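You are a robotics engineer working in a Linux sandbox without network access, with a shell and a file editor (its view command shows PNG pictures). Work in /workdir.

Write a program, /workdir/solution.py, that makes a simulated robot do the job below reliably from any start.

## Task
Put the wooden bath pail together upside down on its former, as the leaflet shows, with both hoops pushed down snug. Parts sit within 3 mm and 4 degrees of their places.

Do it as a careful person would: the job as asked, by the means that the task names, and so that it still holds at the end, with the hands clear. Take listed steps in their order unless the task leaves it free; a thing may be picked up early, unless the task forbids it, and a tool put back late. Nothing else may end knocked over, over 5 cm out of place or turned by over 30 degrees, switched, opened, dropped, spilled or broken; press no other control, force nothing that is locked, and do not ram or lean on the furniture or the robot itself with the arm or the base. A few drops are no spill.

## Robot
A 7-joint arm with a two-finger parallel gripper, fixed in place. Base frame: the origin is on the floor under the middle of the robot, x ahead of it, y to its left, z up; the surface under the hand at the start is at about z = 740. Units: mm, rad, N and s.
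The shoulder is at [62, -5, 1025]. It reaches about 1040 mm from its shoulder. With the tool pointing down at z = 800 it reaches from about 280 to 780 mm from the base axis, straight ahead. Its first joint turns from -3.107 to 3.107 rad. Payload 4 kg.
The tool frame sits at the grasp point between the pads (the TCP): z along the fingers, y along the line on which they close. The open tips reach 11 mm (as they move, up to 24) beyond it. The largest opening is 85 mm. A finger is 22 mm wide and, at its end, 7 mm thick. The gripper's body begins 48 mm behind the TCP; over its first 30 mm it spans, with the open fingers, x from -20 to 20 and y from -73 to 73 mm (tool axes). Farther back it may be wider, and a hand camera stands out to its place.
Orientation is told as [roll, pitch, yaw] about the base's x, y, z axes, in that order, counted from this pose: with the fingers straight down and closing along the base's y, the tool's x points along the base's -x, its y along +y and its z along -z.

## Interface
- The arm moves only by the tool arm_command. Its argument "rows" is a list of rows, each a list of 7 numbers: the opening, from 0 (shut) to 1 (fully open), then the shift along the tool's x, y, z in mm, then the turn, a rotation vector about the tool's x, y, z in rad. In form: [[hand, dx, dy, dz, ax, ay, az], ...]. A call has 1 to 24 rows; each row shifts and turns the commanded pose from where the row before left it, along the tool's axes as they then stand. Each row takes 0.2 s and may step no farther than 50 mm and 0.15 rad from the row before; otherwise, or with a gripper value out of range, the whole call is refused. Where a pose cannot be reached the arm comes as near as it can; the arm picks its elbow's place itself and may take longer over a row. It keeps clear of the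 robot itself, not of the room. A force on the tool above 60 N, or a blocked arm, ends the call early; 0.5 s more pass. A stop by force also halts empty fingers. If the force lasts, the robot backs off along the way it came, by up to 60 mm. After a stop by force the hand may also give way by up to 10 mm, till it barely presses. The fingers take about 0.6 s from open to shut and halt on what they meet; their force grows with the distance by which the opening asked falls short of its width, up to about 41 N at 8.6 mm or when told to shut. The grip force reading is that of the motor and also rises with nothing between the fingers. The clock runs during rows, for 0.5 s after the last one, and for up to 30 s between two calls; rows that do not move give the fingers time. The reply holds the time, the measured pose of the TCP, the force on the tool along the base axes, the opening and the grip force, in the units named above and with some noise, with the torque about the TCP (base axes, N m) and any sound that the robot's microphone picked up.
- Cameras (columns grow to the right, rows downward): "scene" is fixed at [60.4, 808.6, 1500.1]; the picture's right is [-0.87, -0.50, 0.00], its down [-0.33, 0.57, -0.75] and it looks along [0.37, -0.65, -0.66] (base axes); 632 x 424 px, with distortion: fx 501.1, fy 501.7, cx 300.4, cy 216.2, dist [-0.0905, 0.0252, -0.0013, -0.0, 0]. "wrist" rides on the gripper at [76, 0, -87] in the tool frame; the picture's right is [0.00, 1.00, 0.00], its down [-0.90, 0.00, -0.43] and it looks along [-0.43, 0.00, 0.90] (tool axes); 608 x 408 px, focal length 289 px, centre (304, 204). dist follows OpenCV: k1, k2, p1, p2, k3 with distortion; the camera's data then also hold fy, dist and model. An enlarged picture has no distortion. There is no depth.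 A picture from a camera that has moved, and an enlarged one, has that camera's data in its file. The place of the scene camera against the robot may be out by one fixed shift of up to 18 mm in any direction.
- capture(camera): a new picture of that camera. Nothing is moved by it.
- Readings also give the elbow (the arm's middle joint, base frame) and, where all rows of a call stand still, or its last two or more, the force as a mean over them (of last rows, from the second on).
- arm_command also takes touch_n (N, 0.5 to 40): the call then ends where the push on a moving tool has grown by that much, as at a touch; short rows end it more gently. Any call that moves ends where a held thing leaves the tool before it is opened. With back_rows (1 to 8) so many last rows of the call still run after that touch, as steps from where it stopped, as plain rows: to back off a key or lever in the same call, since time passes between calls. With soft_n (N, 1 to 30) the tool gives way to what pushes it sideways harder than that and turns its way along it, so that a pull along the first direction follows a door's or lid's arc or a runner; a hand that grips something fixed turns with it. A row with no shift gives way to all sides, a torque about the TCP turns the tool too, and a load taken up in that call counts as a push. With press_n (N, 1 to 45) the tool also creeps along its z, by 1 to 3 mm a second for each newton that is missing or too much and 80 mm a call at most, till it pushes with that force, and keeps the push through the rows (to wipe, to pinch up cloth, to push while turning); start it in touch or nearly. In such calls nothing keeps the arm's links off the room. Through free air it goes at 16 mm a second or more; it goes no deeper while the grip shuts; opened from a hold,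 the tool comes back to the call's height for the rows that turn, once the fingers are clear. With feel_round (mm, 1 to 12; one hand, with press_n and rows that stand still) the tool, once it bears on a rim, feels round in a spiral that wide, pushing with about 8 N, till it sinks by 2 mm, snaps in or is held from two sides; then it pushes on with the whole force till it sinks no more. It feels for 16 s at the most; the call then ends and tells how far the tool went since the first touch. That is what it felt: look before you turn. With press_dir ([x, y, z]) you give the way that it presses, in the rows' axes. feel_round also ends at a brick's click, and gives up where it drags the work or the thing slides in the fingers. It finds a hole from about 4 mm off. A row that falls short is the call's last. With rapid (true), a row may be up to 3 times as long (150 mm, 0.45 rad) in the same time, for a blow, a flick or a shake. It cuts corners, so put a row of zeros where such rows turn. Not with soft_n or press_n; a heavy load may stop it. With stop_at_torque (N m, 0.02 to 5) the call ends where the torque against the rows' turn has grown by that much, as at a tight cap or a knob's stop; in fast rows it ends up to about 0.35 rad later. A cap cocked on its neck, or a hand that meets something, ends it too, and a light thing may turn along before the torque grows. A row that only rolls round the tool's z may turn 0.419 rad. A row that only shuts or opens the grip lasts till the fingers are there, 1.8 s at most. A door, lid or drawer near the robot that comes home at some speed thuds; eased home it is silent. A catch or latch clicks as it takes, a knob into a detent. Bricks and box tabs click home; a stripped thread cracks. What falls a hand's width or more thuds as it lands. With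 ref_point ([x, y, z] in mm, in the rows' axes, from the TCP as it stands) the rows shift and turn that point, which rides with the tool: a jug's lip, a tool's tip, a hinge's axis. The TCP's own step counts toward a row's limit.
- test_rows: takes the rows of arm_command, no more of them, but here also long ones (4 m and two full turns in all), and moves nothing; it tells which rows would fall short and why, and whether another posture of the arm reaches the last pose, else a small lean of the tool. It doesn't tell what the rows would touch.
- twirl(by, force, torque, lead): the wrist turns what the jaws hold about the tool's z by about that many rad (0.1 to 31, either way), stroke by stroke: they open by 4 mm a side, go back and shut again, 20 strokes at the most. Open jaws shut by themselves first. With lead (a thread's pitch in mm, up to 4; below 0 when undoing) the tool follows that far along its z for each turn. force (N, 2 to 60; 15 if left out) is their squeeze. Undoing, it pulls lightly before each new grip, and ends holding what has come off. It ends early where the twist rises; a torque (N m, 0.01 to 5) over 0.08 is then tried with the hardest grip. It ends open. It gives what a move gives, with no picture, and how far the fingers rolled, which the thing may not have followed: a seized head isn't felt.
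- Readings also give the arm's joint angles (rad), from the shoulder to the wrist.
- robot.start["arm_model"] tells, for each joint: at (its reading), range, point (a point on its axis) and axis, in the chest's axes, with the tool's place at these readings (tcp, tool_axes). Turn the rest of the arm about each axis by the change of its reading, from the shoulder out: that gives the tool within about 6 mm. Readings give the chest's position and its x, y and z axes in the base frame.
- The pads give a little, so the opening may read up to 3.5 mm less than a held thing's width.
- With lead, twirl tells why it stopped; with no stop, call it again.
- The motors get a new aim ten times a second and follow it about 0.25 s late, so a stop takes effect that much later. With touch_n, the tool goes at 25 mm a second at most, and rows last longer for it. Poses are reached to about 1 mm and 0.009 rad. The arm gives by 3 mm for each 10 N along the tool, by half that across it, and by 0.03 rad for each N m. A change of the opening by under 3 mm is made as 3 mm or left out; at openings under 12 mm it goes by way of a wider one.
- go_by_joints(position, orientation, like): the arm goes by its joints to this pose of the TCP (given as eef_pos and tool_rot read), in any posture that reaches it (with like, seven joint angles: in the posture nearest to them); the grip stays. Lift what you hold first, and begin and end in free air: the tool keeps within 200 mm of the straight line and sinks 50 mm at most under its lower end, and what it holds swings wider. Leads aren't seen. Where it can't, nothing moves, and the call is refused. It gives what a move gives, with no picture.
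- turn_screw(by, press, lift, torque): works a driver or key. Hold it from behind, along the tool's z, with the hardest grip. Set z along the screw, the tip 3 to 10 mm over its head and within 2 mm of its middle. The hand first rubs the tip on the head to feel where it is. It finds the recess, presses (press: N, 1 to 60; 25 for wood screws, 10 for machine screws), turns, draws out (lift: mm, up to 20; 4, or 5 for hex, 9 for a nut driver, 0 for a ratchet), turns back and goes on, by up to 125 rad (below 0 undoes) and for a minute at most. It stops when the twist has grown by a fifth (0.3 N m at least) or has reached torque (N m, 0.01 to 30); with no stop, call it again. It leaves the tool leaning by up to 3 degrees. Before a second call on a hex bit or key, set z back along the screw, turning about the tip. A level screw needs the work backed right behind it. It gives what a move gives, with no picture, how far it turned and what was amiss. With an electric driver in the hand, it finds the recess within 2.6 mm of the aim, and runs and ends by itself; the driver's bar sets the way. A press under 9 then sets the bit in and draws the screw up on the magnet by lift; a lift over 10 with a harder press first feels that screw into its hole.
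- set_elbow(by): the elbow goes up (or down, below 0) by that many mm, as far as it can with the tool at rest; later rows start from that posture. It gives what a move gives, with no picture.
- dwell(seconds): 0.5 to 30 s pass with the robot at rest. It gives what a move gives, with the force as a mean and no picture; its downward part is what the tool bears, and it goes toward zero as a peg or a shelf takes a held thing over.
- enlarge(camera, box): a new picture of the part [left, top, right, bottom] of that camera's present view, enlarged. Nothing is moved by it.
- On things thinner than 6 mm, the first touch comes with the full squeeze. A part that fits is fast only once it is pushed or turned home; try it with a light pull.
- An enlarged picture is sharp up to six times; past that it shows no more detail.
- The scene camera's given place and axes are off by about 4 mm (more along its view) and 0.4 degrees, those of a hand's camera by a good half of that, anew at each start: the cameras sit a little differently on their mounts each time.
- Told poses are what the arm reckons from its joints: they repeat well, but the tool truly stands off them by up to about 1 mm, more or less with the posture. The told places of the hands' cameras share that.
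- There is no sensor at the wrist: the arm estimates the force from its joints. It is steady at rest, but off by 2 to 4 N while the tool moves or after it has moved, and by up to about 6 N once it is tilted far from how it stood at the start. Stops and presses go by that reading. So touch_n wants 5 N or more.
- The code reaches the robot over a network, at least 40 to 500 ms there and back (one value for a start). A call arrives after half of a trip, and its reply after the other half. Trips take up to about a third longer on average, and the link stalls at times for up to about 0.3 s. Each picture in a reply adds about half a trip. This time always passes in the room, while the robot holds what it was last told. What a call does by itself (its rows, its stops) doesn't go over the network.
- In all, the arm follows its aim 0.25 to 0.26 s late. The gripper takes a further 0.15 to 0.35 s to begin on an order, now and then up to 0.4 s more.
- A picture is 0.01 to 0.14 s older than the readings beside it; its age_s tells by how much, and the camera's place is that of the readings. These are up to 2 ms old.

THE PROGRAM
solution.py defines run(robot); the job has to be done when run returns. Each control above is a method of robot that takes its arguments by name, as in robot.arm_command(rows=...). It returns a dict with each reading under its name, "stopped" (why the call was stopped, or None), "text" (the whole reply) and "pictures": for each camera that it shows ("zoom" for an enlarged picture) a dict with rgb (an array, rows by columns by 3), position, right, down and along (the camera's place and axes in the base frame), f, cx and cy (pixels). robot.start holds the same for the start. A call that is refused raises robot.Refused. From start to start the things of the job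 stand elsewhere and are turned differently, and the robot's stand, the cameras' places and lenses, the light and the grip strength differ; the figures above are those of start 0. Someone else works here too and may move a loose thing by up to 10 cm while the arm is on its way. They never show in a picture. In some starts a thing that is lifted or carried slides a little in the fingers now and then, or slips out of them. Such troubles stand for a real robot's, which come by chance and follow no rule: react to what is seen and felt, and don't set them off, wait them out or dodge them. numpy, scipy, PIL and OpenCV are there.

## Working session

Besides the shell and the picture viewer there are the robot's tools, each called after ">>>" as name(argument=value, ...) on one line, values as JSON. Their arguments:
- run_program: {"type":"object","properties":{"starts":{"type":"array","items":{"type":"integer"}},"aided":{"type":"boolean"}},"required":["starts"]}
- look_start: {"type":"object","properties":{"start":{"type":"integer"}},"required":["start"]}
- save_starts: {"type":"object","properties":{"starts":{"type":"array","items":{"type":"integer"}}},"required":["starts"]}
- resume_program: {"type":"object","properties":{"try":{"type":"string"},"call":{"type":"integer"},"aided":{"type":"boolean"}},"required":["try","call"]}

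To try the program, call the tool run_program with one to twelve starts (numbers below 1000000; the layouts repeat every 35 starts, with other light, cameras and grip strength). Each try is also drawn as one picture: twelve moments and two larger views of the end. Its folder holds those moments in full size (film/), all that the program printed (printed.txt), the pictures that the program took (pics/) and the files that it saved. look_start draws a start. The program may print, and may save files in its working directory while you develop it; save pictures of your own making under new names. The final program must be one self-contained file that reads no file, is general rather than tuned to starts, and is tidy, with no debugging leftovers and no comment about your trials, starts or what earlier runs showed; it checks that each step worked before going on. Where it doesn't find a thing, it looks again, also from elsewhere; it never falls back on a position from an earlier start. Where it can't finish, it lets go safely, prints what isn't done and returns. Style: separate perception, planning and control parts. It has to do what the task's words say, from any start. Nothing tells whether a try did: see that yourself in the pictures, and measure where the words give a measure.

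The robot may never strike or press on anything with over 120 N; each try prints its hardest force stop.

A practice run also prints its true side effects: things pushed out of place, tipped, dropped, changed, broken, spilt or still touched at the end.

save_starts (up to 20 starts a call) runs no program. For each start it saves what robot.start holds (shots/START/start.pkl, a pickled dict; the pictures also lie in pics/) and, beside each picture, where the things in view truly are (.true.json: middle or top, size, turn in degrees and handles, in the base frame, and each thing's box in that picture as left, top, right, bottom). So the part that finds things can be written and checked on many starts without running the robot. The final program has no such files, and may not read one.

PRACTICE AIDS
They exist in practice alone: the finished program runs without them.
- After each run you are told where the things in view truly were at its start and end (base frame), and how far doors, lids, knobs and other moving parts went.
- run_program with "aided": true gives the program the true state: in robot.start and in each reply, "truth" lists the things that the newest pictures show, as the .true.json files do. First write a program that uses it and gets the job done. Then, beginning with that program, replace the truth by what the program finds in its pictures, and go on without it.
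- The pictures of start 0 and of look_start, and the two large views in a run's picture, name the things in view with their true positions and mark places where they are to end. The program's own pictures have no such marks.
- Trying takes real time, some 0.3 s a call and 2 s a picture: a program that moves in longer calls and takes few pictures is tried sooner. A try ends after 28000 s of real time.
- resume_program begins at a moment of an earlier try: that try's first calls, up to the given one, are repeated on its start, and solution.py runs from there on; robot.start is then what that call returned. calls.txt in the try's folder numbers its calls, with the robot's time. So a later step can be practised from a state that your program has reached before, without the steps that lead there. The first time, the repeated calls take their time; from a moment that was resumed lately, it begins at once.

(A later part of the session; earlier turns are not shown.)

```bash
cd /workdir && cat src/f_plan.py
```

```text
# =============================================================================================
# Planning: looks, grips and ways
# =============================================================================================

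CRUISE = TABLE_Z + 145          # nothing that travels hangs lower than this


@dataclass(eq=False)
class Way:
    """Poses of the tool from free air to a goal, and the posture at the first of them."""
    poses: list
    cost: float = 0.0
    joints: np.ndarray = None

    goal = property(lambda self: self.poses[-1])


@dataclass(eq=False)
class Grip:
    """A way to a thing, the jaws' opening on it and when they hold, and the thing's pose in the tool then."""
    way: Way
    opening: float
    width: float
    held: Pose
    leeway: float = 2.0
    closing: tuple = (0,)       # the openings asked for, one after another


def clearance(body, poses, things):
    """The least distance of a body's points, at any of the poses, from the things and the table."""
    points = np.vstack([pose.apply(body) for pose in poses])
    middle, reach = (points.min(0) + points.max(0)) / 2, np.linalg.norm(np.ptp(points, axis=0)) / 2
    near = [thing for thing in things if thing.distance(middle[None], reach + 25)[0] < reach + 25]
    return min([points[:, 2].min() - TABLE_Z] + [thing.distance(points).min() for thing in near])


def between(poses, step=12.0):
    """The poses, with more of them in the gaps."""
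    return [poses[0]] + [a.towards(b, share) for a, b in zip(poses, poses[1:])
                         for share in np.linspace(0, 1, int(a.gap(b)[0] / step) + 2)[1:]]


def reachable(kin, ways, joints):
    """Those of the ways that the arm can follow, also from well above; each is charged for the time to get there."""
    if not ways:
        return []
    for way in ways:
        way.poses[0] = kin.drawn_in(way.poses[0])
    track, good = kin.follow([[kin.raised(way.poses[0], -70 * Z[None], CRUISE + 110), *way.poses] for way in ways])
    for way, postures in zip(ways, track):
        way.joints = postures[1]
        strain = np.maximum(np.abs(postures[:, 4]).max() - 1.3, 0) + 3 * np.maximum(0.5 - postures[:, 3].min(), 0)
        way.cost += 0.1 * turning_time(joints, way.joints) + strain
    return sorted([way for way, ok in zip(ways, good) if ok], key=lambda way: way.cost)


def plan_looks(kin, camera, joints, things, target, distance, count, steep):
    """Ways to tool poses that show the target from well-spread sides, in a handy order."""
    sight = Pose(-distance * unit([0, -0.12, 1])).inv()
    aimed = (camera.told @ sight @ Pose(R=rot(0.12 * X))).inv()
    sights = [-Z] + [np.sin(lean) * heading(side) - np.cos(lean) * Z
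                     for lean in (0.5 * steep, steep, 1.45 * steep) for side in deg(np.arange(0, 360, 30))]
    options = [(sight, Pose.from_axes(target, heading(roll), sight) @ aimed)
               for sight in sights for roll in deg(np.arange(0, 360, 30))]
    options = [(sight, tool) for sight, tool in options if tool.z[2] < -0.8 and tool.p[2] > CRUISE]
    if not options:
        return []
    track, good = kin.follow([[tool] for _, tool in options])
    sights, upright = np.array([sight for sight, _ in options]), np.array([-tool.z[2] for _, tool in options])
    chosen, spread = [], np.full(len(sights), 1.5 * steep)
    while len(chosen) < count and good.any():
        merit = (12 * spread - 8 * np.maximum(angle_between(sights, -Z) - steep, 0) + 4 * upright
                 - 0.6 * turning_time(joints, track[:, 0]))
        best = np.argmax(np.where(good, merit, -np.inf))
        good[best] = False
        if clearance(hand_points(MAX_OPENING), [options[best][1]], things) > 12:
            joints, spread = track[best, 0], np.minimum(spread, angle_between(sights, sights[best]))
            chosen.append(Way([options[best][1]], joints=joints))
    return chosen


def free_grips(kin, joints, grips, things):
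    """Yields the grips that the arm reaches and the hand has room for, the best first."""
    by_way = {grip.way: grip for grip in grips}
    for way in reachable(kin, list(by_way), joints):
        grip = by_way[way]
        hand = hand_points(grip.opening)
        if (clearance(hand, [way.goal], things) > grip.leeway
                and clearance(hand, between([kin.raised(way.poses[0], hand, CRUISE), *way.poses]), things) > grip.leeway):
            yield grip


def first_free(kin, joints, ways, body, things, leeway):
    """The best of the ways along which the body keeps clear of the things, or None."""
    return next((way for way in reachable(kin, ways, joints)
                 if clearance(body, [way.goal], things) > leeway and clearance(body, between(way.poses), things) > leeway), None)


# The bottom is taken by its rim where that overhangs, and slid to the former's middle afterwards.

def bottom_grips(bottom):
    middle, grips = bottom.pose.apply(5 * Z), []
    for way_in, side in product(heading(deg(np.arange(0, 360, 10))), (1, -1)):
        level = Pose.from_axes(middle - 77 * way_in, side * Z, way_in)
        tool = level.turned(np.cross(Z, way_in) * deg(9), bottom.pose.p + PEDESTAL_RADIUS * way_in)
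        before = tool.shifted(-40 * way_in)
        grips.append(Grip(Way([before.shifted(95 * Z), before, tool]), 52, 10, level.inv() @ bottom.pose, 5, (38, 24, 14, 0)))
    return grips


def bottom_ways(world, held):
    """Ways to lay the held bottom on the former, short of its middle by what the lower finger needs."""
    hand, ways = held.inv(), []
    short = max(100 - np.linalg.norm(hand.p[:2]), 0)
    for angle in deg(np.arange(0, 360, 10)):
        turn = Pose(R=rot(Z * (angle - bearing(hand.p))))
        tool = Pose(world.on_former(short, angle, FORMER_TOP + 0.5).p) @ turn @ hand
        ways.append(Way([tool.shifted(55 * Z), tool.shifted(8 * Z), tool]))
    return ways


def centring_ways(world, bottom):
    """Ways on which the two fingertips, 40 mm apart, push the bottom to the former's middle."""
    stop = np.sqrt(BOTTOM_RADIUS ** 2 - 20 ** 2) + PAD_HALF_WIDTH - 0.1
    off, ways = world.off_centre(bottom), []
    for aside, side in product(deg([0, -12, 12, -25, 25, -50, 50]), (1, -1)):
        place = world.on_former(stop, bearing(off) + aside, FORMER_TOP + 2 + tip_reach(40))
        tool = Pose.from_axes(place.p, side * place.y, -Z)
        before = tool.shifted(place.x * (np.linalg.norm(off) + 9))
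        ways.append(Way([before.shifted(50 * Z), before, tool], 10 * abs(aside)))
    return ways


# A stave goes on the former held by its faces at the narrow end. One that lies is first
# taken by its edges and stood against a rail of the rack.

def face_grips(stave):
    grips = []
    holds = [(0, 0, 10), (0, 0, 6.5), (0, 12, 10), (0, -12, 10), (18, -3, 7), (-18, 3, 7), (18, 8, 7), (-18, -8, 7),
             (35, 10, 4.5), (-35, -10, 4.5)]
    for (swing, across, depth), side in product(holds, (1, -1)):
        bend = rot(Z * across / 77)
        tip = bend @ [76.25 + SLOPE * depth, 0, 50 - depth] - STAVE_RADIUS * X
        down = bend @ rot(OUT_OF_STAVE * deg(-swing)) @ -ALONG_STAVE
        hold = Pose.from_axes(tip - down * tip_reach(10), side * bend @ OUT_OF_STAVE, down)
        tool = stave.pose @ hold
        for opening, cost in ((30, 0), (20, 1.5)):
            way = Way([tool.shifted(-62 * tool.z), tool.shifted(-22 * tool.z), tool],
                      cost + abs(swing) / 12 + abs(across) / 6 + (10 - depth) / 2)
            grips.append(Grip(way, opening, 9.3, hold.inv()))
    return grips


def edge_grips(stave, floor, leans, spots=(6, 18, -6, 30, -18, 40, -30, -40)):
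    """Grips across the stave at these spots along it, as deep as the floor allows, leaning towards its narrow end."""
    stave = stave.at(stave.pose.shifted(-Z * min(clearance(STAVE.skin, [stave.pose], floor), 0)))
    shares = np.linspace(0, 1, 101)
    ridges = [stave.pose.apply(STAVE_WALL.place(np.column_stack([np.ones(101), np.full(101, side), shares]))) for side in (0, 1)]
    up, along = stave.pose.R @ OUT_OF_STAVE, stave.pose.R @ ALONG_STAVE
    level = unit(np.cross(along, Z))
    rolls = (0,) if abs(stave.pose.y[2]) < 0.04 else (0, 0.5, 1)
    depths, grips = np.arange(-6, 10.1, 0.2), []
    for lean, spot, roll in product(leans, spots, rolls):
        across = unit((1 - roll) * stave.pose.y + roll * level * np.sign(level @ stave.pose.y))
        ends = [ridge[50 + spot] for ridge in ridges]
        width = abs((ends[1] - ends[0]) @ across)
        down = -np.cos(deg(lean)) * np.sign(up[2]) * up - np.sin(deg(lean)) * along
        tool = Pose.from_axes(np.mean(ends, 0), across, down - across * (down @ across))
        tips = tool.apply(list(product((-11, 0, 11), np.outer((-1, 1), width / 2 + np.array([0, 6, 12])).ravel(), [0])))
        sunk = tips + depths[:, None, None] * tool.z
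        gaps = np.min([sunk[..., 2] - TABLE_Z] + [board.distance(sunk) for board in floor], (0, 2))
        tool = tool.shifted(tool.z * (depths[np.argmax(np.r_[gaps[1:], 0] < 0.2)] - tip_reach(width)))
        bite = min(np.minimum(tip_reach(width) - z, PAD_HALF_WIDTH - np.abs(x)).max()
                   for x, _, z in (tool.local(ridge).T for ridge in ridges))
        cost = abs(lean - leans[0]) / 20 + abs(spot - 4) / 14 + 0.3 * roll + max(5 - bite, 0)
        for tool, (play, more) in product((tool, tool.turned(np.pi * tool.z)), ((11, 0), (6, 1))):
            if bite > 1.8 and tool.z[2] < -0.5:
                way = Way([tool.shifted(-70 * tool.z), tool.shifted(-25 * tool.z), tool], cost + more)
                grips.append(Grip(way, round(width + play), width, tool.inv() @ stave.pose, 0.9, (width - 3.5,)))
    return grips


def plan_seating(kin, joints, world, held, opening, others):
    """The way that brings the held stave down outside the next place, between its neighbours and into the groove."""
    seated = world.seated()
    place = world.stave_place(min(set(range(STAVES)) - set(seated)))
    steps = [(8, 125), (8, 30), (7, 8.5), (1.0, 8), (0.4, 0)]
    poses = [place.shifted(out * place.x + up * Z) @ held.inv() for out, up in steps]
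    lift = 1.2 - clearance(hand_points(15), poses[-1:], world.all(BOTTOM))
    poses[-1] = poses[-1].shifted(Z * max(lift, 1.0))
    strays = [thing for thing in others if thing.shape not in (FORMER, BOTTOM) and thing not in seated.values()]
    if opening > MAX_OPENING / 2 or lift > 6 or clearance(held.apply(STAVE.skin), between(poses), strays) < 0:
        return None
    return first_free(kin, joints, [Way(poses)], hand_points(15), others, 0.5)


def plan_standing(kin, joints, world, held, opening, others):
    """The way that stands the held stave on the rack with its hollow side against a tall rail."""
    rack, ways = world.one(RACK), []
    for rail, side, x in product(TALL_RAILS, (1, -1), np.arange(-126, 127, 21)):
        place = rack.pose @ Pose((x, rail + side * 9.7, 50.8), rot(Z * side * np.pi / 2))
        place = place.turned(place.y * deg(2), place.apply(-20 * Z))
        steps = [(5, 60), (3, 15), (0, 14), (0, 0)]
        ways.append(Way([place.shifted(out * place.x + up * Z) @ held.inv() for out, up in steps], abs(x) / 100))
    return next((way for way in reachable(kin, ways, joints) if has_room(kin, world, way, held, opening, others, 5)), None)


def plan_laying(kin, joints, world, held, opening, others):
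    """The way that lays the held stave on a board, turned so that it can be stood up from there."""
    hollow_up = held.x[2] > 0
    lying = resting(STAVE, rot(Y * deg(95 if hollow_up else -85)), TABLE_Z + BOARD + 0.3)
    hold, hand = held.inv(), hand_points(round(opening - 10))
    lying = lying.shifted(Z * max(TABLE_Z + BOARD + 0.5 - (lying @ hold).apply(hand)[:, 2].min(), 0))
    if lying.p[2] > TABLE_Z + 30:
        return None
    again = edge_grips(Thing(STAVE, lying.shifted(-BOARD * Z)), [], (24,), (6,))[0]
    spots = [board.pose.apply((x, y, 0)) * [1, 1, 0] for board in world.all(RACK, TRAY)
             for x in np.arange(-90, 91, 30) for y in np.arange(-105, 106, 30)]
    loose = [thing for thing in others if thing.shape is not TRAY]
    spots = [spot for spot in spots if min(thing.distance((spot + (TABLE_Z + 16) * Z)[None], 60)[0] for thing in loose
                                           if thing.shape is not RACK) > 42]
    ways = []
    for spot, yaw in product(spots, deg(np.arange(0, 360, 30))):
        tool = Pose(spot, rot(Z * yaw)) @ lying @ hold
        ways.append(Way([tool.shifted(60 * Z), tool.shifted(10 * Z), tool], np.linalg.norm(spot - world.one(RACK).pose.p * [1, 1, 0]) / 100))
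    later = {way: Way([way.goal @ held @ lying.inv() @ pose.shifted(BOARD * Z) for pose in again.way.poses])
             for way in reachable(kin, ways, joints)}
    handy = reachable(kin, list(later.values()), joints)
    for way in sorted((way for way in later if later[way] in handy), key=lambda way: way.cost + later[way].cost):
        if (has_room(kin, world, way, held, opening, others, 0.4)
                and clearance(hand_points(MAX_OPENING), [later[way].goal.shifted(4 * Z)], others) > 3):
            return way
    return None


def has_room(kin, world, way, held, opening, others, leeway):
    """Whether the stave can be set down on this way, and the opened hand can back off."""
    hand, stave = hand_points(opening), held.apply(STAVE.skin)
    back = way.goal.shifted(-45 * way.goal.z)
    boards = world.all(RACK, TRAY)
    return (clearance(stave, [way.goal], boards) > -0.5
            and clearance(stave, between([way.goal, way.poses[0], kin.raised(way.poses[0], stave, CRUISE)]),
                          [thing for thing in others if thing not in boards]) > 5
            and clearance(hand, [way.goal], others) > leeway
            and clearance(hand, between([way.poses[0], way.goal, back, kin.raised(back, hand, CRUISE)], 25), others) > leeway)


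def burden(stave, others):
    """How much it would disturb other staves to lift this one."""
    lifted = [stave.pose.shifted(Z * lift) for lift in (5, 12, 25, 50)]
    covered = [other for other in others if clearance(STAVE.skin, lifted, [other]) < -1]
    leaning = [other for other in others if other.shape is STAVE and overlap(stave, other) > -0.99
               and deg(6) < angle_between(other.pose.z, Z) and other.pose.z[2] < stave.pose.z[2] and stave.pose.z[2] > 0.5]
    return 30 * len(covered) + 15 * len(leaning)


def plan_stave(kin, joints, world, staves):
    """Which of the staves to move next and the grip for it, or None."""
    floor = world.all(RACK, TRAY)
    means = [(0, face_grips, plan_seating),
             (8, lambda stave: edge_grips(stave, floor, (24, 16, 8, 36, 50, 66)), plan_standing),
             (10, face_grips, plan_standing),
             (12, lambda stave: edge_grips(stave, floor, (0, -10, 10, -20, 24, -32, -45)), plan_laying)]
    ranks = {stave: burden(stave, world.but(stave)) + np.linalg.norm(world.off_centre(stave)) / 300 - stave.pose.z[2]
             for stave in staves}
    for stave, (_, grips, plan) in sorted(product(staves, means), key=lambda option: ranks[option[0]] + option[1][0]):
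        others = world.obstacles(stave)
        for grip in islice(free_grips(kin, joints, grips(stave), others), 24):
            if plan(kin, grip.way.joints, world, grip.held, grip.opening, others):
                return stave, grip
    return None


def plan_dragging(kin, joints, world, staves):
    """For staves that cannot be gripped: the one to drag with the fingertips on its face, and the way down and along."""
    options = {}
    for stave in staves:
        others, boards = world.obstacles(stave), world.all(RACK, TRAY)
        loose = [thing for thing in others if thing.shape is not TRAY]
        up = stave.pose.R @ OUT_OF_STAVE
        face = stave.pose.apply((6.2 if up[2] > 0 else -2, 0, 0))
        sides = stave.pose.apply(list(product([0], (-34, 34), (-10, 20)))) * [1, 1, 0] + (TABLE_Z + 24) * Z
        out = unit((face - kin.shoulder) * [1, 1, 0])
        for slide in [length * way for length in (35, 60) for way in heading(deg(np.arange(0, 360, 30)))]:
            if clearance(STAVE.core, between([stave.pose, stave.pose.shifted(slide)]), others) < 0.5:
                continue
            room = min(thing.distance(sides + slide, 14).min() for thing in loose)
            edge = min(board.distance((face + slide)[None] * [1, 1, 0] + TABLE_Z * Z, 90)[0] for board in boards)
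            far = np.linalg.norm((face + slide - kin.shoulder)[:2]) - 0.92 * (kin.upper_arm + kin.forearm)
            cost = burden(stave, others) + np.linalg.norm(slide) / 60 - room / 4 + edge / 15 + max(far, 0) / 12
            for lean, side in product((0, 12, 24), (1, -1)):
                tool = Pose.from_axes(face, side * np.cross(Z, out), np.tan(deg(lean)) * out - Z)
                tool = tool.shifted(tool.x * np.sign(tool.x @ out) * PAD_HALF_WIDTH * (lean > 0) - tool.z * tip_reach(12))
                options[Way([tool.shifted(60 * Z), tool.shifted(6 * Z), tool, tool.shifted(slide)], cost + lean / 24)] = stave
    for way in reachable(kin, list(options), joints):
        if clearance(hand_points(12), between(way.poses), world.obstacles(options[way])) > 2:
            return options[way], way
    return None


# A hoop is taken by its wall, let go over the staves and pushed down with a corner of the shut fingers.

def hoop_grips(hoop):
    wall, grips = hoop.shape.solids[0], []
    for angle, slant, swing, side in product(deg(np.arange(0, 360, 15)), (5, 0, -5), (0, 10, -10, 20, -20), (1, -1)):
        out = heading(angle)
        tip = out * (wall.outer[0] + wall.inner[0]) / 2 + Z * (2.5 + 11 * abs(np.sin(deg(swing))))
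        down = rot(out * deg(swing)) @ (out * SLOPE - Z)
        hold = Pose.from_axes(tip - down * tip_reach(3), side * out, down)
        tool = hoop.pose @ hold.turned(np.cross(Z, out) * deg(5 - slant), tip + 5 * Z)
        for opening, cost in ((22, 0), (14, 1.5)):
            way = Way([tool.shifted(-85 * tool.z), tool.shifted(-26 * tool.z), tool], cost + (5 - slant) / 4 + abs(swing) / 8)
            grips.append(Grip(way, opening, 3.5, hold.inv(), 1.2))
    return grips


def hoop_ways(world, held):
    """Ways that bring the held hoop level round the staves' ends, with the fingertips just above them."""
    tips = held.local([(x, y, tip_reach(14)) for x in (-11, 11) for y in (-14, 14)])
    ways = []
    for angle in deg(np.arange(0, 360, 10)):
        tool = world.on_former(0, angle, 100 + 1.3 - tips[:, 2].min()) @ held.inv()
        ways.append(Way([tool.shifted(45 * Z), tool.shifted(10 * Z), tool]))
    return ways


def push_ways(world, hoop, angle, travel):
    """Ways that push the hoop down along the staves by travel at most, at about this bearing."""
    wall, ways = hoop.shape.solids[0], []
    for aside, lean, side in product(deg([0, -15, 15, -30, 30, -45, 45]), (13, 18), (1, -1)):
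        out = heading(angle + aside)
        height = hoop.pose.apply(wall.z[1] * Z + wall.inner[1] * hoop.pose.R.T @ out)[2] - world.one(FORMER).pose.p[2]
        corner = world.on_former(STAVE_WALL.outer[0] - SLOPE * height + 0.5, angle + aside, height)
        tool = Pose.from_axes(corner.p, side * corner.y, -Z - out * np.tan(deg(lean)))
        tool = tool.shifted(tool.x * np.sign(tool.x @ out) * PAD_HALF_WIDTH - tool.z * tip_reach(0))
        up = corner.R @ ALONG_STAVE
        over = tool.shifted(up * (125 - height) + 6 * out)
        ways.append(Way([over, tool.shifted(12 * up + 2.5 * out), tool.shifted(4 * up), tool.shifted(-travel * up)],
                        4 * abs(aside) + (lean - 13) / 5))
    return ways
```

```bash
cd /workdir && cat src/g_arm.py src/h_job.py
```

```text
# =============================================================================================
# Control
# =============================================================================================

ROW_TIME, ROWS_PER_CALL = 0.2, 24
FAST, CARRY, STEADY, SLOW = 240.0, 180.0, 110.0, 35.0     # mm/s


class Arm:
    """Moves the tool by poses in the base frame and keeps track of the commanded pose."""

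    def __init__(self, robot):
        self.robot = robot
        self.reading = robot.start
        self.kin = Kinematics(robot.start)
        self.aim = self.pose
        self.opening = float(min(self.width, MAX_OPENING))

    @property
    def pose(self):
        turn = Rotation.from_euler("xyz", self.reading["tool_rot"]).as_matrix()
        return Pose(self.reading["eef_pos"], turn @ TOOL_DOWN)

    width = property(lambda self: self.reading["grip_width"])
    force = property(lambda self: np.array(self.reading["contact_force"]))
    joints = property(lambda self: np.array(self.reading["joint angles"]))

    def send(self, poses, **options):
        """Runs one row to each pose. Returns why the motion stopped early, or None."""
        for first in range(0, len(poses), ROWS_PER_CALL):
            rows, aim = [], self.aim
            for pose in poses[first:first + ROWS_PER_CALL]:
                step = aim.inv() @ pose
                rows.append([self.opening / MAX_OPENING, *map(float, step.p), *map(float, rotvec(step.R))])
                aim = pose
            self.reading = self.robot.arm_command(rows=rows, **options)
            stopped = self.reading["stopped"]
            distance, angle = aim.gap(self.pose)
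            if not stopped and (distance > 12 or angle > 0.08):
                stopped = "fell short"
            self.aim = self.pose if stopped else aim
            if stopped:
                return stopped
        return None

    def move(self, *legs, **options):
        """Runs legs one after another; each is a speed followed by the poses to go through."""
        rows, start = [], self.aim
        for speed, *targets in legs:
            poses = [start, *targets]
            gaps = np.array([a.gap(b) for a, b in zip(poses, targets)])
            lengths = np.max(gaps / [ROW_TIME * speed, min(0.14, speed / 800)], 1) + 1e-6
            marks = np.r_[0, np.cumsum(lengths)]
            for mark in np.linspace(0, marks[-1], int(np.ceil(marks[-1])) + 1)[1:]:
                k = min(np.searchsorted(marks, mark), len(targets)) - 1
                rows.append(poses[k].towards(poses[k + 1], (mark - marks[k]) / lengths[k]))
            start = poses[-1]
        return self.send(rows, **options)

    def grip(self, opening, wait=3):
        """Sets the jaws' opening and gives them time. Returns why that was cut short, or None."""
        self.opening = float(np.clip(opening, 0, MAX_OPENING))
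        return self.send([self.aim] * wait)

    def raise_elbow(self):
        """Brings the elbow back on top when it has wandered to one side."""
        if abs(self.joints[2]) > 0.7:
            try:
                self.reading = self.robot.set_elbow(by=150)
            except self.robot.Refused:
                return
            self.aim = self.pose

    def go_by_joints(self, target, joints):
        orientation = Rotation.from_matrix(target.R @ TOOL_DOWN.T).as_euler("xyz")
        try:
            self.reading = self.robot.go_by_joints(
                position=target.p.tolist(), orientation=orientation.tolist(), like=joints.tolist())
        except self.robot.Refused:
            return "refused"
        self.aim = self.pose if self.reading["stopped"] else target
        return self.reading["stopped"]


class Setback(Exception):
    """A step did not go as it should."""


class Hand:
    """Travels clear of things, takes hold and lets go, and takes pictures with the wrist camera."""

    def __init__(self, robot, world):
        self.robot, self.world, self.arm = robot, world, Arm(robot)
        self.camera = Camera(robot.start["pictures"]["wrist"], self.arm.pose)
        self.load = None        # the held thing, in the tool's frame
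        self.width = 0.0        # what the jaws read when they took it
        self.opening = 0.0      # the opening with which they went round it

    @property
    def body(self):
        points = hand_points(round(self.arm.opening if self.load is None else self.width))
        return points if self.load is None else np.vstack([points, self.load.pose.apply(self.load.shape.skin)])

    @property
    def held(self):
        return self.load.at(self.arm.pose @ self.load.pose)

    def raised(self, tool):
        return self.arm.kin.raised(tool, self.body, CRUISE)

    def check(self, stopped):
        """Raises a setback if the load is gone or the motion stopped early."""
        if self.load is not None and (self.arm.width < self.width - 2.5 or "left the tool" in (stopped or "")):
            name, self.load = self.load.shape.name, None
            raise Setback(f"the {name} slipped out of the fingers")
        if stopped:
            raise Setback(stopped)

    def move(self, *legs, **options):
        self.check(self.arm.move(*legs, **options))

    def ease_to(self, goal):
        """Goes slowly to the goal and says whether it got there untouched. The force reading can jump
        as the arm sets off, so only a second stop counts."""
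        for _ in range(2):
            stopped = self.arm.move((SLOW, goal), touch_n=13)
            self.check(stopped if stopped and "force" not in stopped else None)
            if not stopped or self.arm.pose.gap(goal)[0] < 1:
                return True
        return False

    def travel(self, way):
        """Goes up, over and down to the way's first pose, and comes to rest there."""
        arm, body, goal = self.arm, self.body, way.poses[0]
        if arm.aim.apply(body)[:, 2].min() > CRUISE - 10:
            arm.raise_elbow()
        up, over = self.raised(arm.aim), self.raised(goal)
        ends, _ = arm.kin.solve(np.array([up.p, over.p]), np.array([up.R, over.R]), np.array([arm.joints, way.joints]))
        background = [Thing(BACKGROUND, former.pose) for former in self.world.all(FORMER)]
        for floor in CRUISE + np.array([0, 60, 130]):
            swing = arm.kin.swing(up, over, *ends, body[::6], floor)
            if clearance(body[::6], swing[2:-2:2], background) > 0:
                break
        speed = FAST if self.load is None else CARRY
        stopped = arm.move((speed, up), (speed, *swing[1:]), (speed, over), (speed, goal), (speed, goal))
        if stopped == "fell short" and arm.pose.apply(body)[:, 2].min() > CRUISE - 10:
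            stopped = (arm.move((speed, arm.aim.shifted(60 * Z))) or arm.go_by_joints(over.shifted(60 * Z), ends[1])
                       or arm.move((speed, goal), (speed, goal)))
        self.check(stopped)

    def picture(self, points):
        """A view from where the hand is, enlarged to the points."""
        box = self.camera.box_around(points, self.arm.pose)
        if box[2] - box[0] < 0.9 * self.camera.size[0]:
            picture = self.robot.enlarge(camera="wrist", box=box)["pictures"]["zoom"]
        else:
            picture = self.robot.capture(camera="wrist")["pictures"]["wrist"]
        return View(picture, self.camera, self.arm.width)

    def look(self, target, radius, distance, count, steep=deg(28)):
        """Views of the surroundings of the target from several sides."""
        target, views = np.array(target, float), []
        ring = np.vstack([target + radius * heading(deg(np.arange(0, 360, 30))) + up * Z for up in (-35, 35)])
        self.arm.opening = MAX_OPENING
        for farther in (0, 90, 180):
            for way in plan_looks(self.arm.kin, self.camera, self.arm.joints, self.world.obstacles(), target,
                                  distance + farther, count - len(views), steep):
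                self.travel(way)
                views.append(self.picture(ring))
            if len(views) >= count:
                break
        if not views:
            raise Setback("there is no place to look from")
        return views

    def take(self, thing, grip, shift):
        """Goes in from the way's first pose, corrected by shift, and grips the thing."""
        _, before, goal = [shift @ pose for pose in grip.way.poses]
        self.move((STEADY, before), (STEADY, before))
        if not self.ease_to(goal):
            raise Setback(f"the fingers met something on the way to the {thing.shape.name}")
        for opening in grip.closing:
            self.arm.grip(opening, 4)
        if abs(self.arm.width - grip.width) > 2.5:
            self.release(grip.opening, before)
            raise Setback(f"the jaws missed the {thing.shape.name}")
        self.world.forget(thing)
        self.load, self.width, self.opening = thing.at(grip.held), self.arm.width, grip.opening
        self.move((SLOW, goal.shifted(14 * Z)), (STEADY, self.raised(goal)))

    def release(self, opening, *back):
        """Opens the jaws, backs off through the poses and rises."""
        self.load = None
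        self.arm.grip(opening, 4)
        self.move((2 * SLOW, *back), (STEADY, self.raised(back[-1])))


# =============================================================================================
# The job
# =============================================================================================

TABLE_MIDDLE, TABLE_HALF = np.array([580.0, 80.0]), np.array([280.0, 560.0])    # where things are sought
MOST_STEPS = 110


def need(plan, what):
    if plan is None:
        raise Setback(f"there is no way to {what}")
    return plan


class Job:
    """Does the next step that is still open, as long as there is one."""

    def __init__(self, robot):
        self.world = World()
        self.hand = Hand(robot, self.world)
        self.arm, self.kin = self.hand.arm, self.hand.arm.kin
        self.calibrated = False
        self.snug = set()       # the hoops that have been pushed home
        self.fresh = []         # the staves that have just been seen from close by
        self.doubts = []        # places where things may no longer be as believed

    # Seeing

    def overview(self):
        spots = sorted([(560, 320, 750), (560, -170, 750)], key=lambda spot: abs(spot[1] - self.arm.pose.p[1]))
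        return [view for spot in spots for view in self.hand.look(spot, 330, 480, 2, deg(16))]

    def survey(self):
        """Finds the former, the boards, the bottom and the hoops anywhere on the table."""
        world, views = self.world, self.overview()
        former = find_former(views, TABLE_MIDDLE, TABLE_HALF)
        close = self.hand.look(former.pose.apply(60 * Z), 112, 290, 4)
        former = fit(former, close, ON_TOP_ROUND, (9, *FAR, 0.7), calibrate=True)
        if former.support < SURE_ROUND:
            raise Setback("the former is not found")
        world.put(former)
        for shape in (RACK, TRAY):
            world.put(find_board(shape, views, TABLE_MIDDLE, TABLE_HALF, world.things))
        for shape in (BOTTOM, THIN_HOOP, BROAD_HOOP):
            self.seek_round(shape, views, TABLE_MIDDLE, TABLE_HALF)
        self.calibrated = True

    def seek_round(self, shape, views, middle, half):
        """Notes the bottom or a hoop if the views show it."""
        world = self.world
        world.forget(world.one(shape))
        heights = [TABLE_Z + BOARD + PEDESTAL_HEIGHT] if shape is BOTTOM else []
        thing = find_round(shape, views, middle, half, heights + [TABLE_Z + BOARD / 2], world.things)
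        return world.put(thing) if thing.support > 0.3 else None

    def locate(self, shape):
        """The bottom or a hoop, seen from close by; it is sought farther off if it is not where it was."""
        world = self.world
        for _ in range(2):
            thing = world.one(shape) or self.seek_round(shape, self.overview(), TABLE_MIDDLE, TABLE_HALF)
            if thing is None:
                break
            views = self.hand.look(thing.pose.p + 10 * Z, 115, 290, 3)
            seen = polish(fit(thing, views, FREE_ROUND, FAR[1:], world.but(thing)), views, FREE_ROUND, world.but(thing))
            if seen.support > SURE_ROUND:
                return world.put(seen)
            world.forget(thing)
        raise Setback(f"the {shape.name} is not found")

    def review_staves(self, middle, radius, count=3, guesses=()):
        """Checks the staves about a place against new views and looks for those that are missing."""
        world = self.world
        views = self.hand.look((*middle[:2], 775), radius + 50, 230 + radius, count, deg(24))
        near = [stave for stave in world.all(STAVE) if np.linalg.norm((stave.pose.p - middle)[:2]) < radius]
        for stave in near:
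            seen = polish(fit(stave, views, FREE, FAR[2:], world.but(stave)), views, FREE, world.but(stave), 2)
            if stave.pose.z[2] < 0.9:
                seen = best_of([seen] + [fit(flip, views, FREE, FAR[1:], world.but(stave)) for flip in stave_flips(seen)])
            world.forget(stave)
            if seen.support > SURE_STAVE and fits_in(seen, world.things):
                world.put(seen)
        world.things += find_staves(views, middle[:2], radius, STAVES - len(world.all(STAVE)), world.things, guesses)
        self.fresh = [stave for stave in world.all(STAVE) if np.linalg.norm((stave.pose.p - middle)[:2]) < radius < 100]

    def confirm(self, thing):
        """From the hand's place over the thing: by how much it lies off where it was believed to be."""
        view = self.hand.picture(thing.pose.apply(thing.shape.skin))
        slack = (2, 2, 0.3, 0.02, 0.02, 0.04) if thing.shape is STAVE else (1, 1, 0.2, 0.003, 0.003, 1e-5)
        seen = fit(thing, [view], slack, FAR[2:], self.world.but(thing))
        distance, turn = seen.pose.gap(thing.pose)
        if seen.support < 0.35 or distance > 3.5 or turn > deg(5):
            self.doubts.append(thing.pose.p)
            raise Setback(f"the {thing.shape.name} is not where it was")
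        return seen.pose @ thing.pose.inv()

    def check_load(self, *also):
        """Sees how the held thing sits in the fingers. Returns the view, which also shows these things."""
        hand, held = self.hand, self.hand.held
        view = hand.picture(np.vstack([thing.pose.apply(thing.shape.skin) for thing in (held, *also)]))
        seen = find_in_hand(held, view, self.world.things)
        hand.load = seen.at(view.tool.inv() @ seen.pose)
        return view

    # Doing

    def pick(self, thing, grip):
        self.arm.opening = grip.opening
        self.hand.travel(grip.way)
        self.hand.take(thing, grip, self.confirm(thing))

    def carry(self, plan):
        """Brings the load to the second pose of the way that plan() gives, looking at it on the way."""
        self.hand.travel(plan())
        self.check_load()
        way = plan()
        self.hand.travel(way)
        self.hand.move((STEADY, way.poses[1]), (STEADY, way.poses[1]))
        return way

    def take_round(self, shape):
        thing = self.locate(shape)
        if shape is BOTTOM:
            self.world.put(Thing(PEDESTAL, Pose(thing.pose.p)))
        grips = bottom_grips(thing) if shape is BOTTOM else hoop_grips(thing)
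        self.pick(thing, need(next(free_grips(self.kin, self.arm.joints, grips, self.world.obstacles(thing)), None),
                              f"take the {shape.name}"))

    def lay_bottom(self):
        world, hand = self.world, self.hand
        way = self.carry(lambda: need(first_free(self.kin, self.arm.joints, bottom_ways(world, hand.load.pose), hand_points(22),
                                                 world.obstacles(), 0.3), "lay the bottom down"))
        hand.ease_to(way.goal)
        world.put(hand.held)
        hand.release(22, self.arm.aim.shifted(-35 * way.goal.z))
        self.locate(BOTTOM)

    def centre_bottom(self):
        world, hand = self.world, self.hand
        bottom = world.one(BOTTOM)
        way = need(first_free(self.kin, self.arm.joints, centring_ways(world, bottom), hand_points(40),
                                   world.obstacles(bottom), 1.0), "centre the bottom")
        self.arm.opening = 40
        hand.travel(way)
        hand.move((STEADY, way.poses[1]), (SLOW / 1.5, way.goal), (SLOW, way.goal))
        back = way.goal.towards(way.poses[1], 0.6)
        hand.move((SLOW, back), (STEADY, hand.raised(back)))
        world.put(bottom.at(bottom.pose.shifted(-world.off_centre(bottom))))
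        self.locate(BOTTOM)

    def move_stave(self):
        """Puts one more stave on the former, or brings one into a pose from which that can be done."""
        world, hand = self.world, self.hand
        loose = [stave for stave in world.all(STAVE) if stave not in world.seated().values()]
        stave, plan = (plan_stave(self.kin, self.arm.joints, world, loose)
                       or need(plan_dragging(self.kin, self.arm.joints, world, loose), "take a stave"))
        if stave.pose.z[2] < 0.995 and stave not in self.fresh:
            self.review_staves(stave.pose.p, 65)
        elif isinstance(plan, Way):
            self.drag(stave, plan)
        else:
            self.fresh = []
            self.pick(stave, plan)

    def drag(self, stave, way):
        over, near, touch, end = way.poses
        self.arm.opening = 12
        self.hand.travel(way)
        self.confirm(stave)
        self.hand.move((STEADY, near))
        self.hand.ease_to(touch.shifted(-1.5 * Z))
        self.arm.move((SLOW, self.arm.aim.shifted(end.p - touch.p)), press_n=8, press_dir=(-Z @ touch.R).tolist())
        self.arm.aim = self.arm.pose
        self.hand.move((STEADY, self.hand.raised(self.arm.aim)))
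        self.world.put(stave.at(stave.pose.shifted(end.p - touch.p)), stave)
        self.review_staves(end.p, 85)

    def set_stave_down(self):
        world, hand = self.world, self.hand

        def plan():
            ways = (planner(self.kin, self.arm.joints, world, hand.load.pose, hand.opening, world.obstacles())
                    for planner in (plan_seating, plan_standing, plan_laying))
            return need(next(filter(None, ways), None), "set the stave down")

        way = self.carry(plan)
        hand.move(*[(SLOW, pose) for pose in way.poses[1:-1]])
        if not hand.ease_to(way.goal) and self.arm.pose.gap(way.goal)[0] > 2.5:
            raise Setback("the stave met something on its way down")
        placed = hand.held
        if np.linalg.norm(world.off_centre(placed)) > 90:
            world.put(placed)
            hand.release(hand.opening, way.goal.shifted(-45 * way.goal.z))
            self.review_staves(placed.pose.p, 50)
            return
        placed = world.put(placed.at(placed.pose.shifted(Z * (50 - world.height(placed)))))
        hand.release(15, way.goal.shifted(-20 * way.goal.z))
        self.arm.opening = 45
        hand.move((STEADY, way.goal.shifted(75 * Z)), (STEADY, way.goal.shifted(75 * Z)))
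        view = hand.picture(placed.pose.apply(STAVE.skin))
        placed = world.put(fit(placed, [view], (1.5, 1.5, 0.3, 0.015, 0.015, 0.03), NEAR, world.but(placed)), placed)
        if placed.support < 0.55 or placed not in world.seated().values():
            self.review_staves(placed.pose.p, 65)

    def find_more_staves(self):
        rack = self.world.one(RACK)
        guesses = [Thing(STAVE, rack.pose @ place) for place in RACK_PLACES]
        self.review_staves(rack.pose.apply((-20, -50, 0)), 200, 4, guesses)
        if len(self.world.all(STAVE)) < STAVES:
            views = self.overview()
            self.world.things += find_staves(views, TABLE_MIDDLE, TABLE_HALF, STAVES - len(self.world.all(STAVE)), self.world.things)

    def lay_hoop(self):
        world, hand, shape = self.world, self.hand, self.hand.load.shape
        way = self.carry(lambda: need(first_free(self.kin, self.arm.joints, hoop_ways(world, hand.load.pose), hand_points(14),
                                                 world.obstacles(*world.all(STAVE)), 0.3), f"lay the {shape.name} on"))
        hand.ease_to(way.goal)
        hand.release(14, self.arm.aim.shifted(20 * Z))
        world.put(Thing(shape, world.on_former(0, 0, HOOP_SEATS[shape] + 3)))
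        self.locate(shape)

    def push_hoop(self, shape):
        world, hand = self.world, self.hand
        hoop = world.one(shape)
        self.arm.opening = 0
        for angle in bearing(hoop.pose.z) + deg([180, 0, 90, 270]):
            way = need(first_free(self.kin, self.arm.joints, push_ways(world, hoop, angle, 12), hand_points(0),
                                       [thing for thing in world.obstacles() if thing.shape is BACKGROUND], -20), "push")
            hand.travel(way)
            hand.move((STEADY, way.poses[1]), (SLOW, way.poses[2]))
            self.arm.move((SLOW / 2, way.goal), touch_n=15)
            hand.move((2 * SLOW, way.poses[1]), (STEADY, way.poses[0]))
        self.locate(shape)
        self.snug.add(shape)

    # Deciding

    def next_step(self):
        """What is still to do, and the action that goes towards it; None once the pail is done."""
        world = self.world
        if not self.calibrated:
            return "finding the parts", self.survey
        if self.hand.load is not None:
            shape = self.hand.load.shape
            return f"the {shape.name}", {BOTTOM: self.lay_bottom, STAVE: self.set_stave_down}.get(shape, self.lay_hoop)
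        if self.doubts:
            place = self.doubts.pop()
            return "finding the parts", lambda: self.review_staves(place, 130)
        bottom = world.one(BOTTOM)
        if bottom is None or abs(world.height(bottom) - FORMER_TOP) > 4 or np.linalg.norm(world.off_centre(bottom)) > 60:
            return "the bottom", lambda: self.take_round(BOTTOM)
        if np.linalg.norm(world.off_centre(bottom)) > 1.2 and not world.seated():
            return "the bottom", self.centre_bottom
        if len(world.seated()) < STAVES:
            return "the staves", self.move_stave if len(world.all(STAVE)) == STAVES else self.find_more_staves
        for shape in HOOP_SEATS:
            hoop = world.one(shape)
            if hoop is None or np.linalg.norm(world.off_centre(hoop)) > 8:
                return f"the {shape.name}", lambda: self.take_round(shape)
            if shape not in self.snug:
                return f"the {shape.name}", lambda: self.push_hoop(shape)
        return None

    def recover(self):
        arm = self.arm
        self.doubts.append(arm.aim.p)
        back = arm.aim if self.hand.load else arm.aim.shifted(-20 * arm.aim.z)
        arm.move((2 * SLOW, back), (STEADY, self.hand.raised(back)))

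    def run(self):
        setbacks = 0
        for _ in range(MOST_STEPS):
            step = self.next_step()
            if step is None or setbacks > 6:
                break
            try:
                step[1]()
            except Setback as setback:
                print(f"Setback with {step[0]}: {setback}")
                setbacks += 1
                self.recover()
        self.arm.move((STEADY, self.arm.aim.shifted(40 * Z)))
        print("The pail is together." if step is None else f"Not done: {step[0]} and what comes after.")


def run(robot):
    Job(robot).run()
```

```bash
cd /workdir && cat dev/trace.py dev/rv.py dev/sm.py dev/t8.py dev/top.py; ls runs/017_start12 runs/017_start12/film; ls start0 start0/pics
```

```text
# ---- development trace
import pickle as _pk, time as _tm, traceback as _tb
_LOG=open('trace.txt','w'); _J=[None]; _TR=[[]]; _VIEWS=[]
np.set_printoptions(suppress=True,precision=1,linewidth=200)
def _log(*a):
    j=_J[0]; print(f"{j.arm.reading['t']:.0f}" if j else '',*a,file=_LOG,flush=True)
def _d(t):
    if t is None: return 'None'
    s=f"{t.shape.name}{t.pose.p} t{np.degrees(angle_between(t.pose.z,Z)):.1f} s{t.support:.2f}"
    if t.shape is STAVE: s+=f" y{np.degrees(bearing(t.pose.x)):.0f}"+(' up' if t.pose.x[2]>0.3 else ' hollow' if t.pose.x[2]<-0.3 else '')
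    key={'stave':'pail stave','thin hoop':'thin','broad hoop':'broad','bottom':'bottom','former':'former'}.get(t.shape.name)
    c=t.pose.apply([0,0,{'thin hoop':6,'broad hoop':10,'bottom':5,'former':31}.get(t.shape.name,0)])
    T=[x for x in _TR[0] if key and key in x['name']]
    if T:
        x=min(T,key=lambda x:np.linalg.norm(c-x['centre'])); s+=f" |e{c-x['centre']} t{x['tilt']} y{x['yaw']:.0f}"
    return s
class _Robot:
    def __init__(s,r): s._r=r; s.start=r.start; s.Refused=r.Refused; s.n=0
    def __getattr__(s,k):
        f=getattr(s._r,k)
        def g(**kw):
            r=f(**kw); s.n+=1
            if r.get('truth') and r.get('pictures'): _TR[0]=r['truth']
            if r.get('stopped'): _log('  STOP',s.n,k,r['stopped'][:70],r['eef_pos'],r['contact_force'],r['grip_width'])
            if k in('set_elbow','go_by_joints'): _log('  ',k,_J[0].arm.joints.round(2).tolist(),'->',r['joint angles'])
            return r
        return g
def _wrap(cls,name,after=None,before=None):
    f=getattr(cls,name) if cls else globals()[name]
    def g(*a,**k):
        if before: before(*a,**k)
        r=f(*a,**k)
        if after: after(r,*a,**k)
        return r
    if cls: setattr(cls,name,g)
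    else: globals()[name]=g
_steps=[n for n in ('survey','lay_bottom','take_round','set_stave_down','drag','centre_bottom','move_stave','find_more_staves','lay_hoop','push_hoop','recover','review_staves','shove') if hasattr(Job,n)]
for _n in _steps: _wrap(Job,_n,before=lambda j,*a,_n=_n,**k:_log('==',_n,'call',j.hand.robot.n,'pic',len(_VIEWS),f'cpu{_tm.process_time():.0f}'))
_wrap(World,'put',after=lambda r,*a,**k:_log('  put',_d(r)))
_wrap(None,'find_staves',after=lambda r,*a,**k:[_log('  found',_d(t)) for t in r])
_wrap(None,'find_in_hand',after=lambda r,h,v,o:_log('  inhand',_d(r),'d',v.tool.R.T@(r.pose.p-h.pose.p),np.degrees(v.tool.R.T@rotvec(r.pose.R@h.pose.R.T))))
_wrap(Job,'confirm',after=lambda r,j,t:_log('  confirm',_d(t.at(r@t.pose)),'d',(r@t.pose).p-t.pose.p))
_wrap(Hand,'take',before=lambda h,t,g,*a:_log('  take',f'open{g.opening} w{g.width:.1f} cost{g.way.cost:.1f} z',(100*g.way.goal.z).round(),'at',g.held.inv().p),after=lambda r,h,*a:_log('  holding',h.width,h.arm.width))
_wrap(Setback,'__init__',before=lambda s,m:_log('  SETBACK',m))
_print=print
def print(*a,**k):
    if 'file' in k or not str(a[0]).startswith('Setback'): _print(*a,**k)
_wrap(Hand,'picture',after=lambda v,h,p:_VIEWS.append(dict(rgb=cv2.imencode('.png',v.colour.astype(np.uint8))[1],told=(v.told.p,v.told.R),f=v.focal,c=v.centre,w=h.arm.width,truth=_TR[0],
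    cam=(h.camera.told.p,h.camera.told.R,h.camera.error.p,h.camera.error.R),load=h.load and (h.load.shape.name,h.load.pose.p,h.load.pose.R),
    world=[(t.shape.name,t.pose.p,t.pose.R) for t in h.world.things],q=h.arm.joints)))
def run(robot):
    j=Job(_Robot(robot)); _J[0]=j
    try: j.run()
    except Exception: _log(_tb.format_exc()); print(_tb.format_exc()[-600:])
    _pk.dump(_VIEWS,open('views.pkl','wb')); print('t',round(j.arm.reading['t']),'calls',j.hand.robot.n,'pics',len(_VIEWS),'cpu',round(_tm.process_time()))
exec(open('/workdir/dev/ds.py').read()); exec(open('/workdir/dev/top.py').read())
SH={x.name:x for x in (FORMER,RACK,TRAY,THIN_HOOP,BROAD_HOOP,BOTTOM,STAVE,PEDESTAL)}
st=pickle.load(open('/workdir/shots/0/start.pkl','rb')); kin=Kinematics(st)
class RV:
    def __init__(s,run):
        s.dir=sorted(glob.glob(f'/workdir/runs/*{run}'))[-1]; s.d=pickle.load(open(s.dir+'/views.pkl','rb'))
    def cam(s,k):
        c=Camera.__new__(Camera); e=s.d[k]['cam']; c.told=Pose(*e[:2]); c.error=Pose(*e[2:]); c.focal=289.4; c.centre=np.array([304,204]); c.size=np.array([608,408]); return c
    def view(s,k,cam=None):
        e=s.d[k]; P=Pose(*e['told'])
        return View(dict(rgb=cv2.imdecode(e['rgb'],1),f=e['f'],cx=e['c'][0]+.5,cy=e['c'][1]+.5,position=P.p,down=P.y,along=P.z),cam or s.cam(k),e['w'])
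    def views(s,*ks):
        c=s.cam(ks[-1]); return [s.view(k,c) for k in ks]
    def world(s,k):
        w=World(); w.things=[Thing(SH[n],Pose(p,R)) for n,p,R in s.d[k]['world']]; return w
    def load(s,k):
        l=s.d[k]['load']; return l and Thing(SH[l[0]],Pose(*l[1:]))
    def show(s,ks,cols=3,w=500,over=True):
        ims=[]
        for k in ks:
            v=s.view(k); T=[t for t in s.world(k).things if t.shape not in (RACK,TRAY,PEDESTAL)]; l=s.load(k)
            ims.append(draw(v,(T+([l.at(v.tool@l.pose)] if l else [])) if over else [],1,s.world(k).all(RACK),crop=False))
        sheet(ims,'/workdir/v/a.png',cols,w,w*2//3,list(ks))
if __name__=='__main__' and len(sys.argv)>2 and sys.argv[0].endswith('rv.py'):
    RV(sys.argv[1]).show(eval(sys.argv[2]),*map(int,sys.argv[3:]))
import sys,glob,re
for d in sorted(glob.glob(f'/workdir/runs/{sys.argv[1]}_*'),key=lambda d:int(d.split('start')[1])):
    try: L=open(d+'/trace.txt').read().splitlines()
    except Exception: print(d,'no trace'); continue
    c=lambda k:sum(k in l for l in L)
    print('##',d.split('/')[-1],'t',L[-1].split()[0],'takes',c('  take '),'edge',sum('  take ' in l and float(re.search(r' w([\d.]+)',l)[1])>30 for l in L),'drag',c('== drag'),'reviews',c('== review'),'centre',c('== centre'),'joints',c('go_by'))
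    prev=''; last=''
    for l in L:
        if '  take ' in l: last=re.search(r' w([\d.]+)',l)[1]
        if l.split()[1:2]==['==']: call=re.search(r'call \d+ pic \d+',l)[0]; step=l.split()[2]
        if 'SETBACK' in l and l.split('SETBACK')[1]!=prev: prev=l.split('SETBACK')[1]; print('  ',l.split()[0],step,call,'w'+last,prev[:70])
        if 'Error' in l: print('  ',l[:150])
exec(open('/workdir/dev/ds.py').read())
st=pickle.load(open('/workdir/shots/0/start.pkl','rb')); kin=Kinematics(st); q=np.array(st['joint angles'])
import os
for s in eval(sys.argv[1]):
    fn=f'/workdir/dev/w{s}.pkl'
    if not os.path.exists(fn):
        d=setup(s); tr=find_board(TRAY,d.V('over'),(580,80),(280,560),[d.f,d.r])
        S=find_staves(d.V('rack','over'),d.r.pose.p[:2]-[40,0],(200,270),10,[d.f,d.r,d.h],[Thing(STAVE,d.r.pose@p) for p in RACK_PLACES])
        b=find_round(BOTTOM,d.V('disc'),d.C('bottom')[:2],30,[786]); h=find_round(BROAD_HOOP,d.V('broad'),d.C('broad')[:2],30,[746])
        print('tray',(tr.pose.p-d.C('hoop board'))[:2])
        pickle.dump([(t.shape.name,t.pose.p,t.pose.R) for t in [d.f,d.r,d.h,tr,b,h]+S],open(fn,'wb'))
    SH={x.name:x for x in (FORMER,RACK,TRAY,THIN_HOOP,BROAD_HOOP,BOTTOM,STAVE)}
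    w=World(); w.things=[Thing(SH[n],Pose(p,R)) for n,p,R in pickle.load(open(fn,'rb'))]
    t=time.time(); b=w.one(BOTTOM); w.put(Thing(PEDESTAL,Pose(b.pose.p)))
    g=next(free_grips(kin,q,bottom_grips(b),w.obstacles(b)),None); w.forget(b)
    o=[s,'B',g and round(g.way.cost,1),g and bool(first_free(kin,q,bottom_ways(w,g.held),hand_points(22),w.obstacles(),0.3))]
    w.put(Thing(BOTTOM,w.on_former(0,0,80)))
    for k in range(24):
        L=[x for x in w.all(STAVE) if x not in w.seated().values()]
        if not L: break
        r=plan_stave(kin,q,w,L)
        if not r and (r:=plan_dragging(kin,q,w,L)):
            x,way=r; d=way.goal.p-way.poses[2].p; w.put(x.at(x.pose.shifted(d)),x); o.append(f'drag{d[:2].round()}'); continue
        if not r: o.append(f'STUCK{len(L)}'); break
        x,g=r; w.forget(x); A=(kin,q,w,g.held,g.opening,w.obstacles()); a=plan_seating(*A); b=a or plan_standing(*A); way=b or plan_laying(*A)
        y=w.put(Thing(STAVE,(way.goal@g.held).shifted(-Z*(3 if a else 0.8))))
        o.append(('s' if a else f'[{"E" if g.width>30 else "F"}{"" if b else "lay"}{np.degrees(angle_between(x.pose.z,Z)):.0f} c{g.way.cost:.1f} {w.one(RACK).pose.local(y.pose.p)[:2].round()}]')+(f'{np.degrees(angle_between(x.pose.z,Z)):.0f}' if a and x.pose.z[2]<0.99 else ''))
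    for sh in HOOP_SEATS:
        h=w.one(sh); g=next(free_grips(kin,q,hoop_grips(h),w.obstacles(h)),None); w.forget(h)
        o+=['H',g and round(g.way.cost,1),g and bool(first_free(kin,q,hoop_ways(w,g.held),hand_points(14),w.obstacles(*w.all(STAVE)),0.3))]
    print(*o,f'{time.time()-t:.0f}s',flush=True)
def top(things,extra=(),k=1.1,x0=330,y0=-80,W=700,H=520):
    im=np.full((int(H*k),int(W*k),3),255,np.uint8); P=lambda p:np.column_stack([(y0+W-p[:,1])*k,(x0+H-p[:,0])*k]).astype(int)
    for r in (700,733):
        for u in P(np.array([60,0,0])+r*heading(np.arange(-1,1.2,0.01))): cv2.circle(im,tuple(map(int,u)),0,(0,160,0),-1)
    for t in things:
        col=(200,0,0) if t.shape in HOOP_SEATS else (90,90,90) if t.shape is not STAVE else (0,0,255) if t.pose.x[2]>-0.2 else (255,0,255)
        for u in P(t.pose.apply(np.vstack([s.edges(1.5)[:,0] for s in t.shape.solids]))): cv2.circle(im,tuple(map(int,u)),0,col,-1)
        if t.shape is STAVE: cv2.circle(im,tuple(map(int,P(t.pose.apply([[0,0,42]]))[0])),4,col,-1)
    for pts in extra:
        for u in P(pts): cv2.circle(im,tuple(map(int,u)),0,(0,150,150),-1)
    return im
runs/017_start12:
calls.txt
film
film.png
pics
printed.txt
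solution.py
trace.txt
views.pkl

runs/017_start12/film:
00_0s.png
01_27s.png
02_53s.png
03_83s.png
04_109s.png
05_142s.png
06_180s.png
07_225s.png
08_281s.png
09_367s.png
10_457s.png
11_563s.png
start0:
pics

start0/pics:
000_scene.json
000_scene.png
000_wrist.json
000_wrist.png
```

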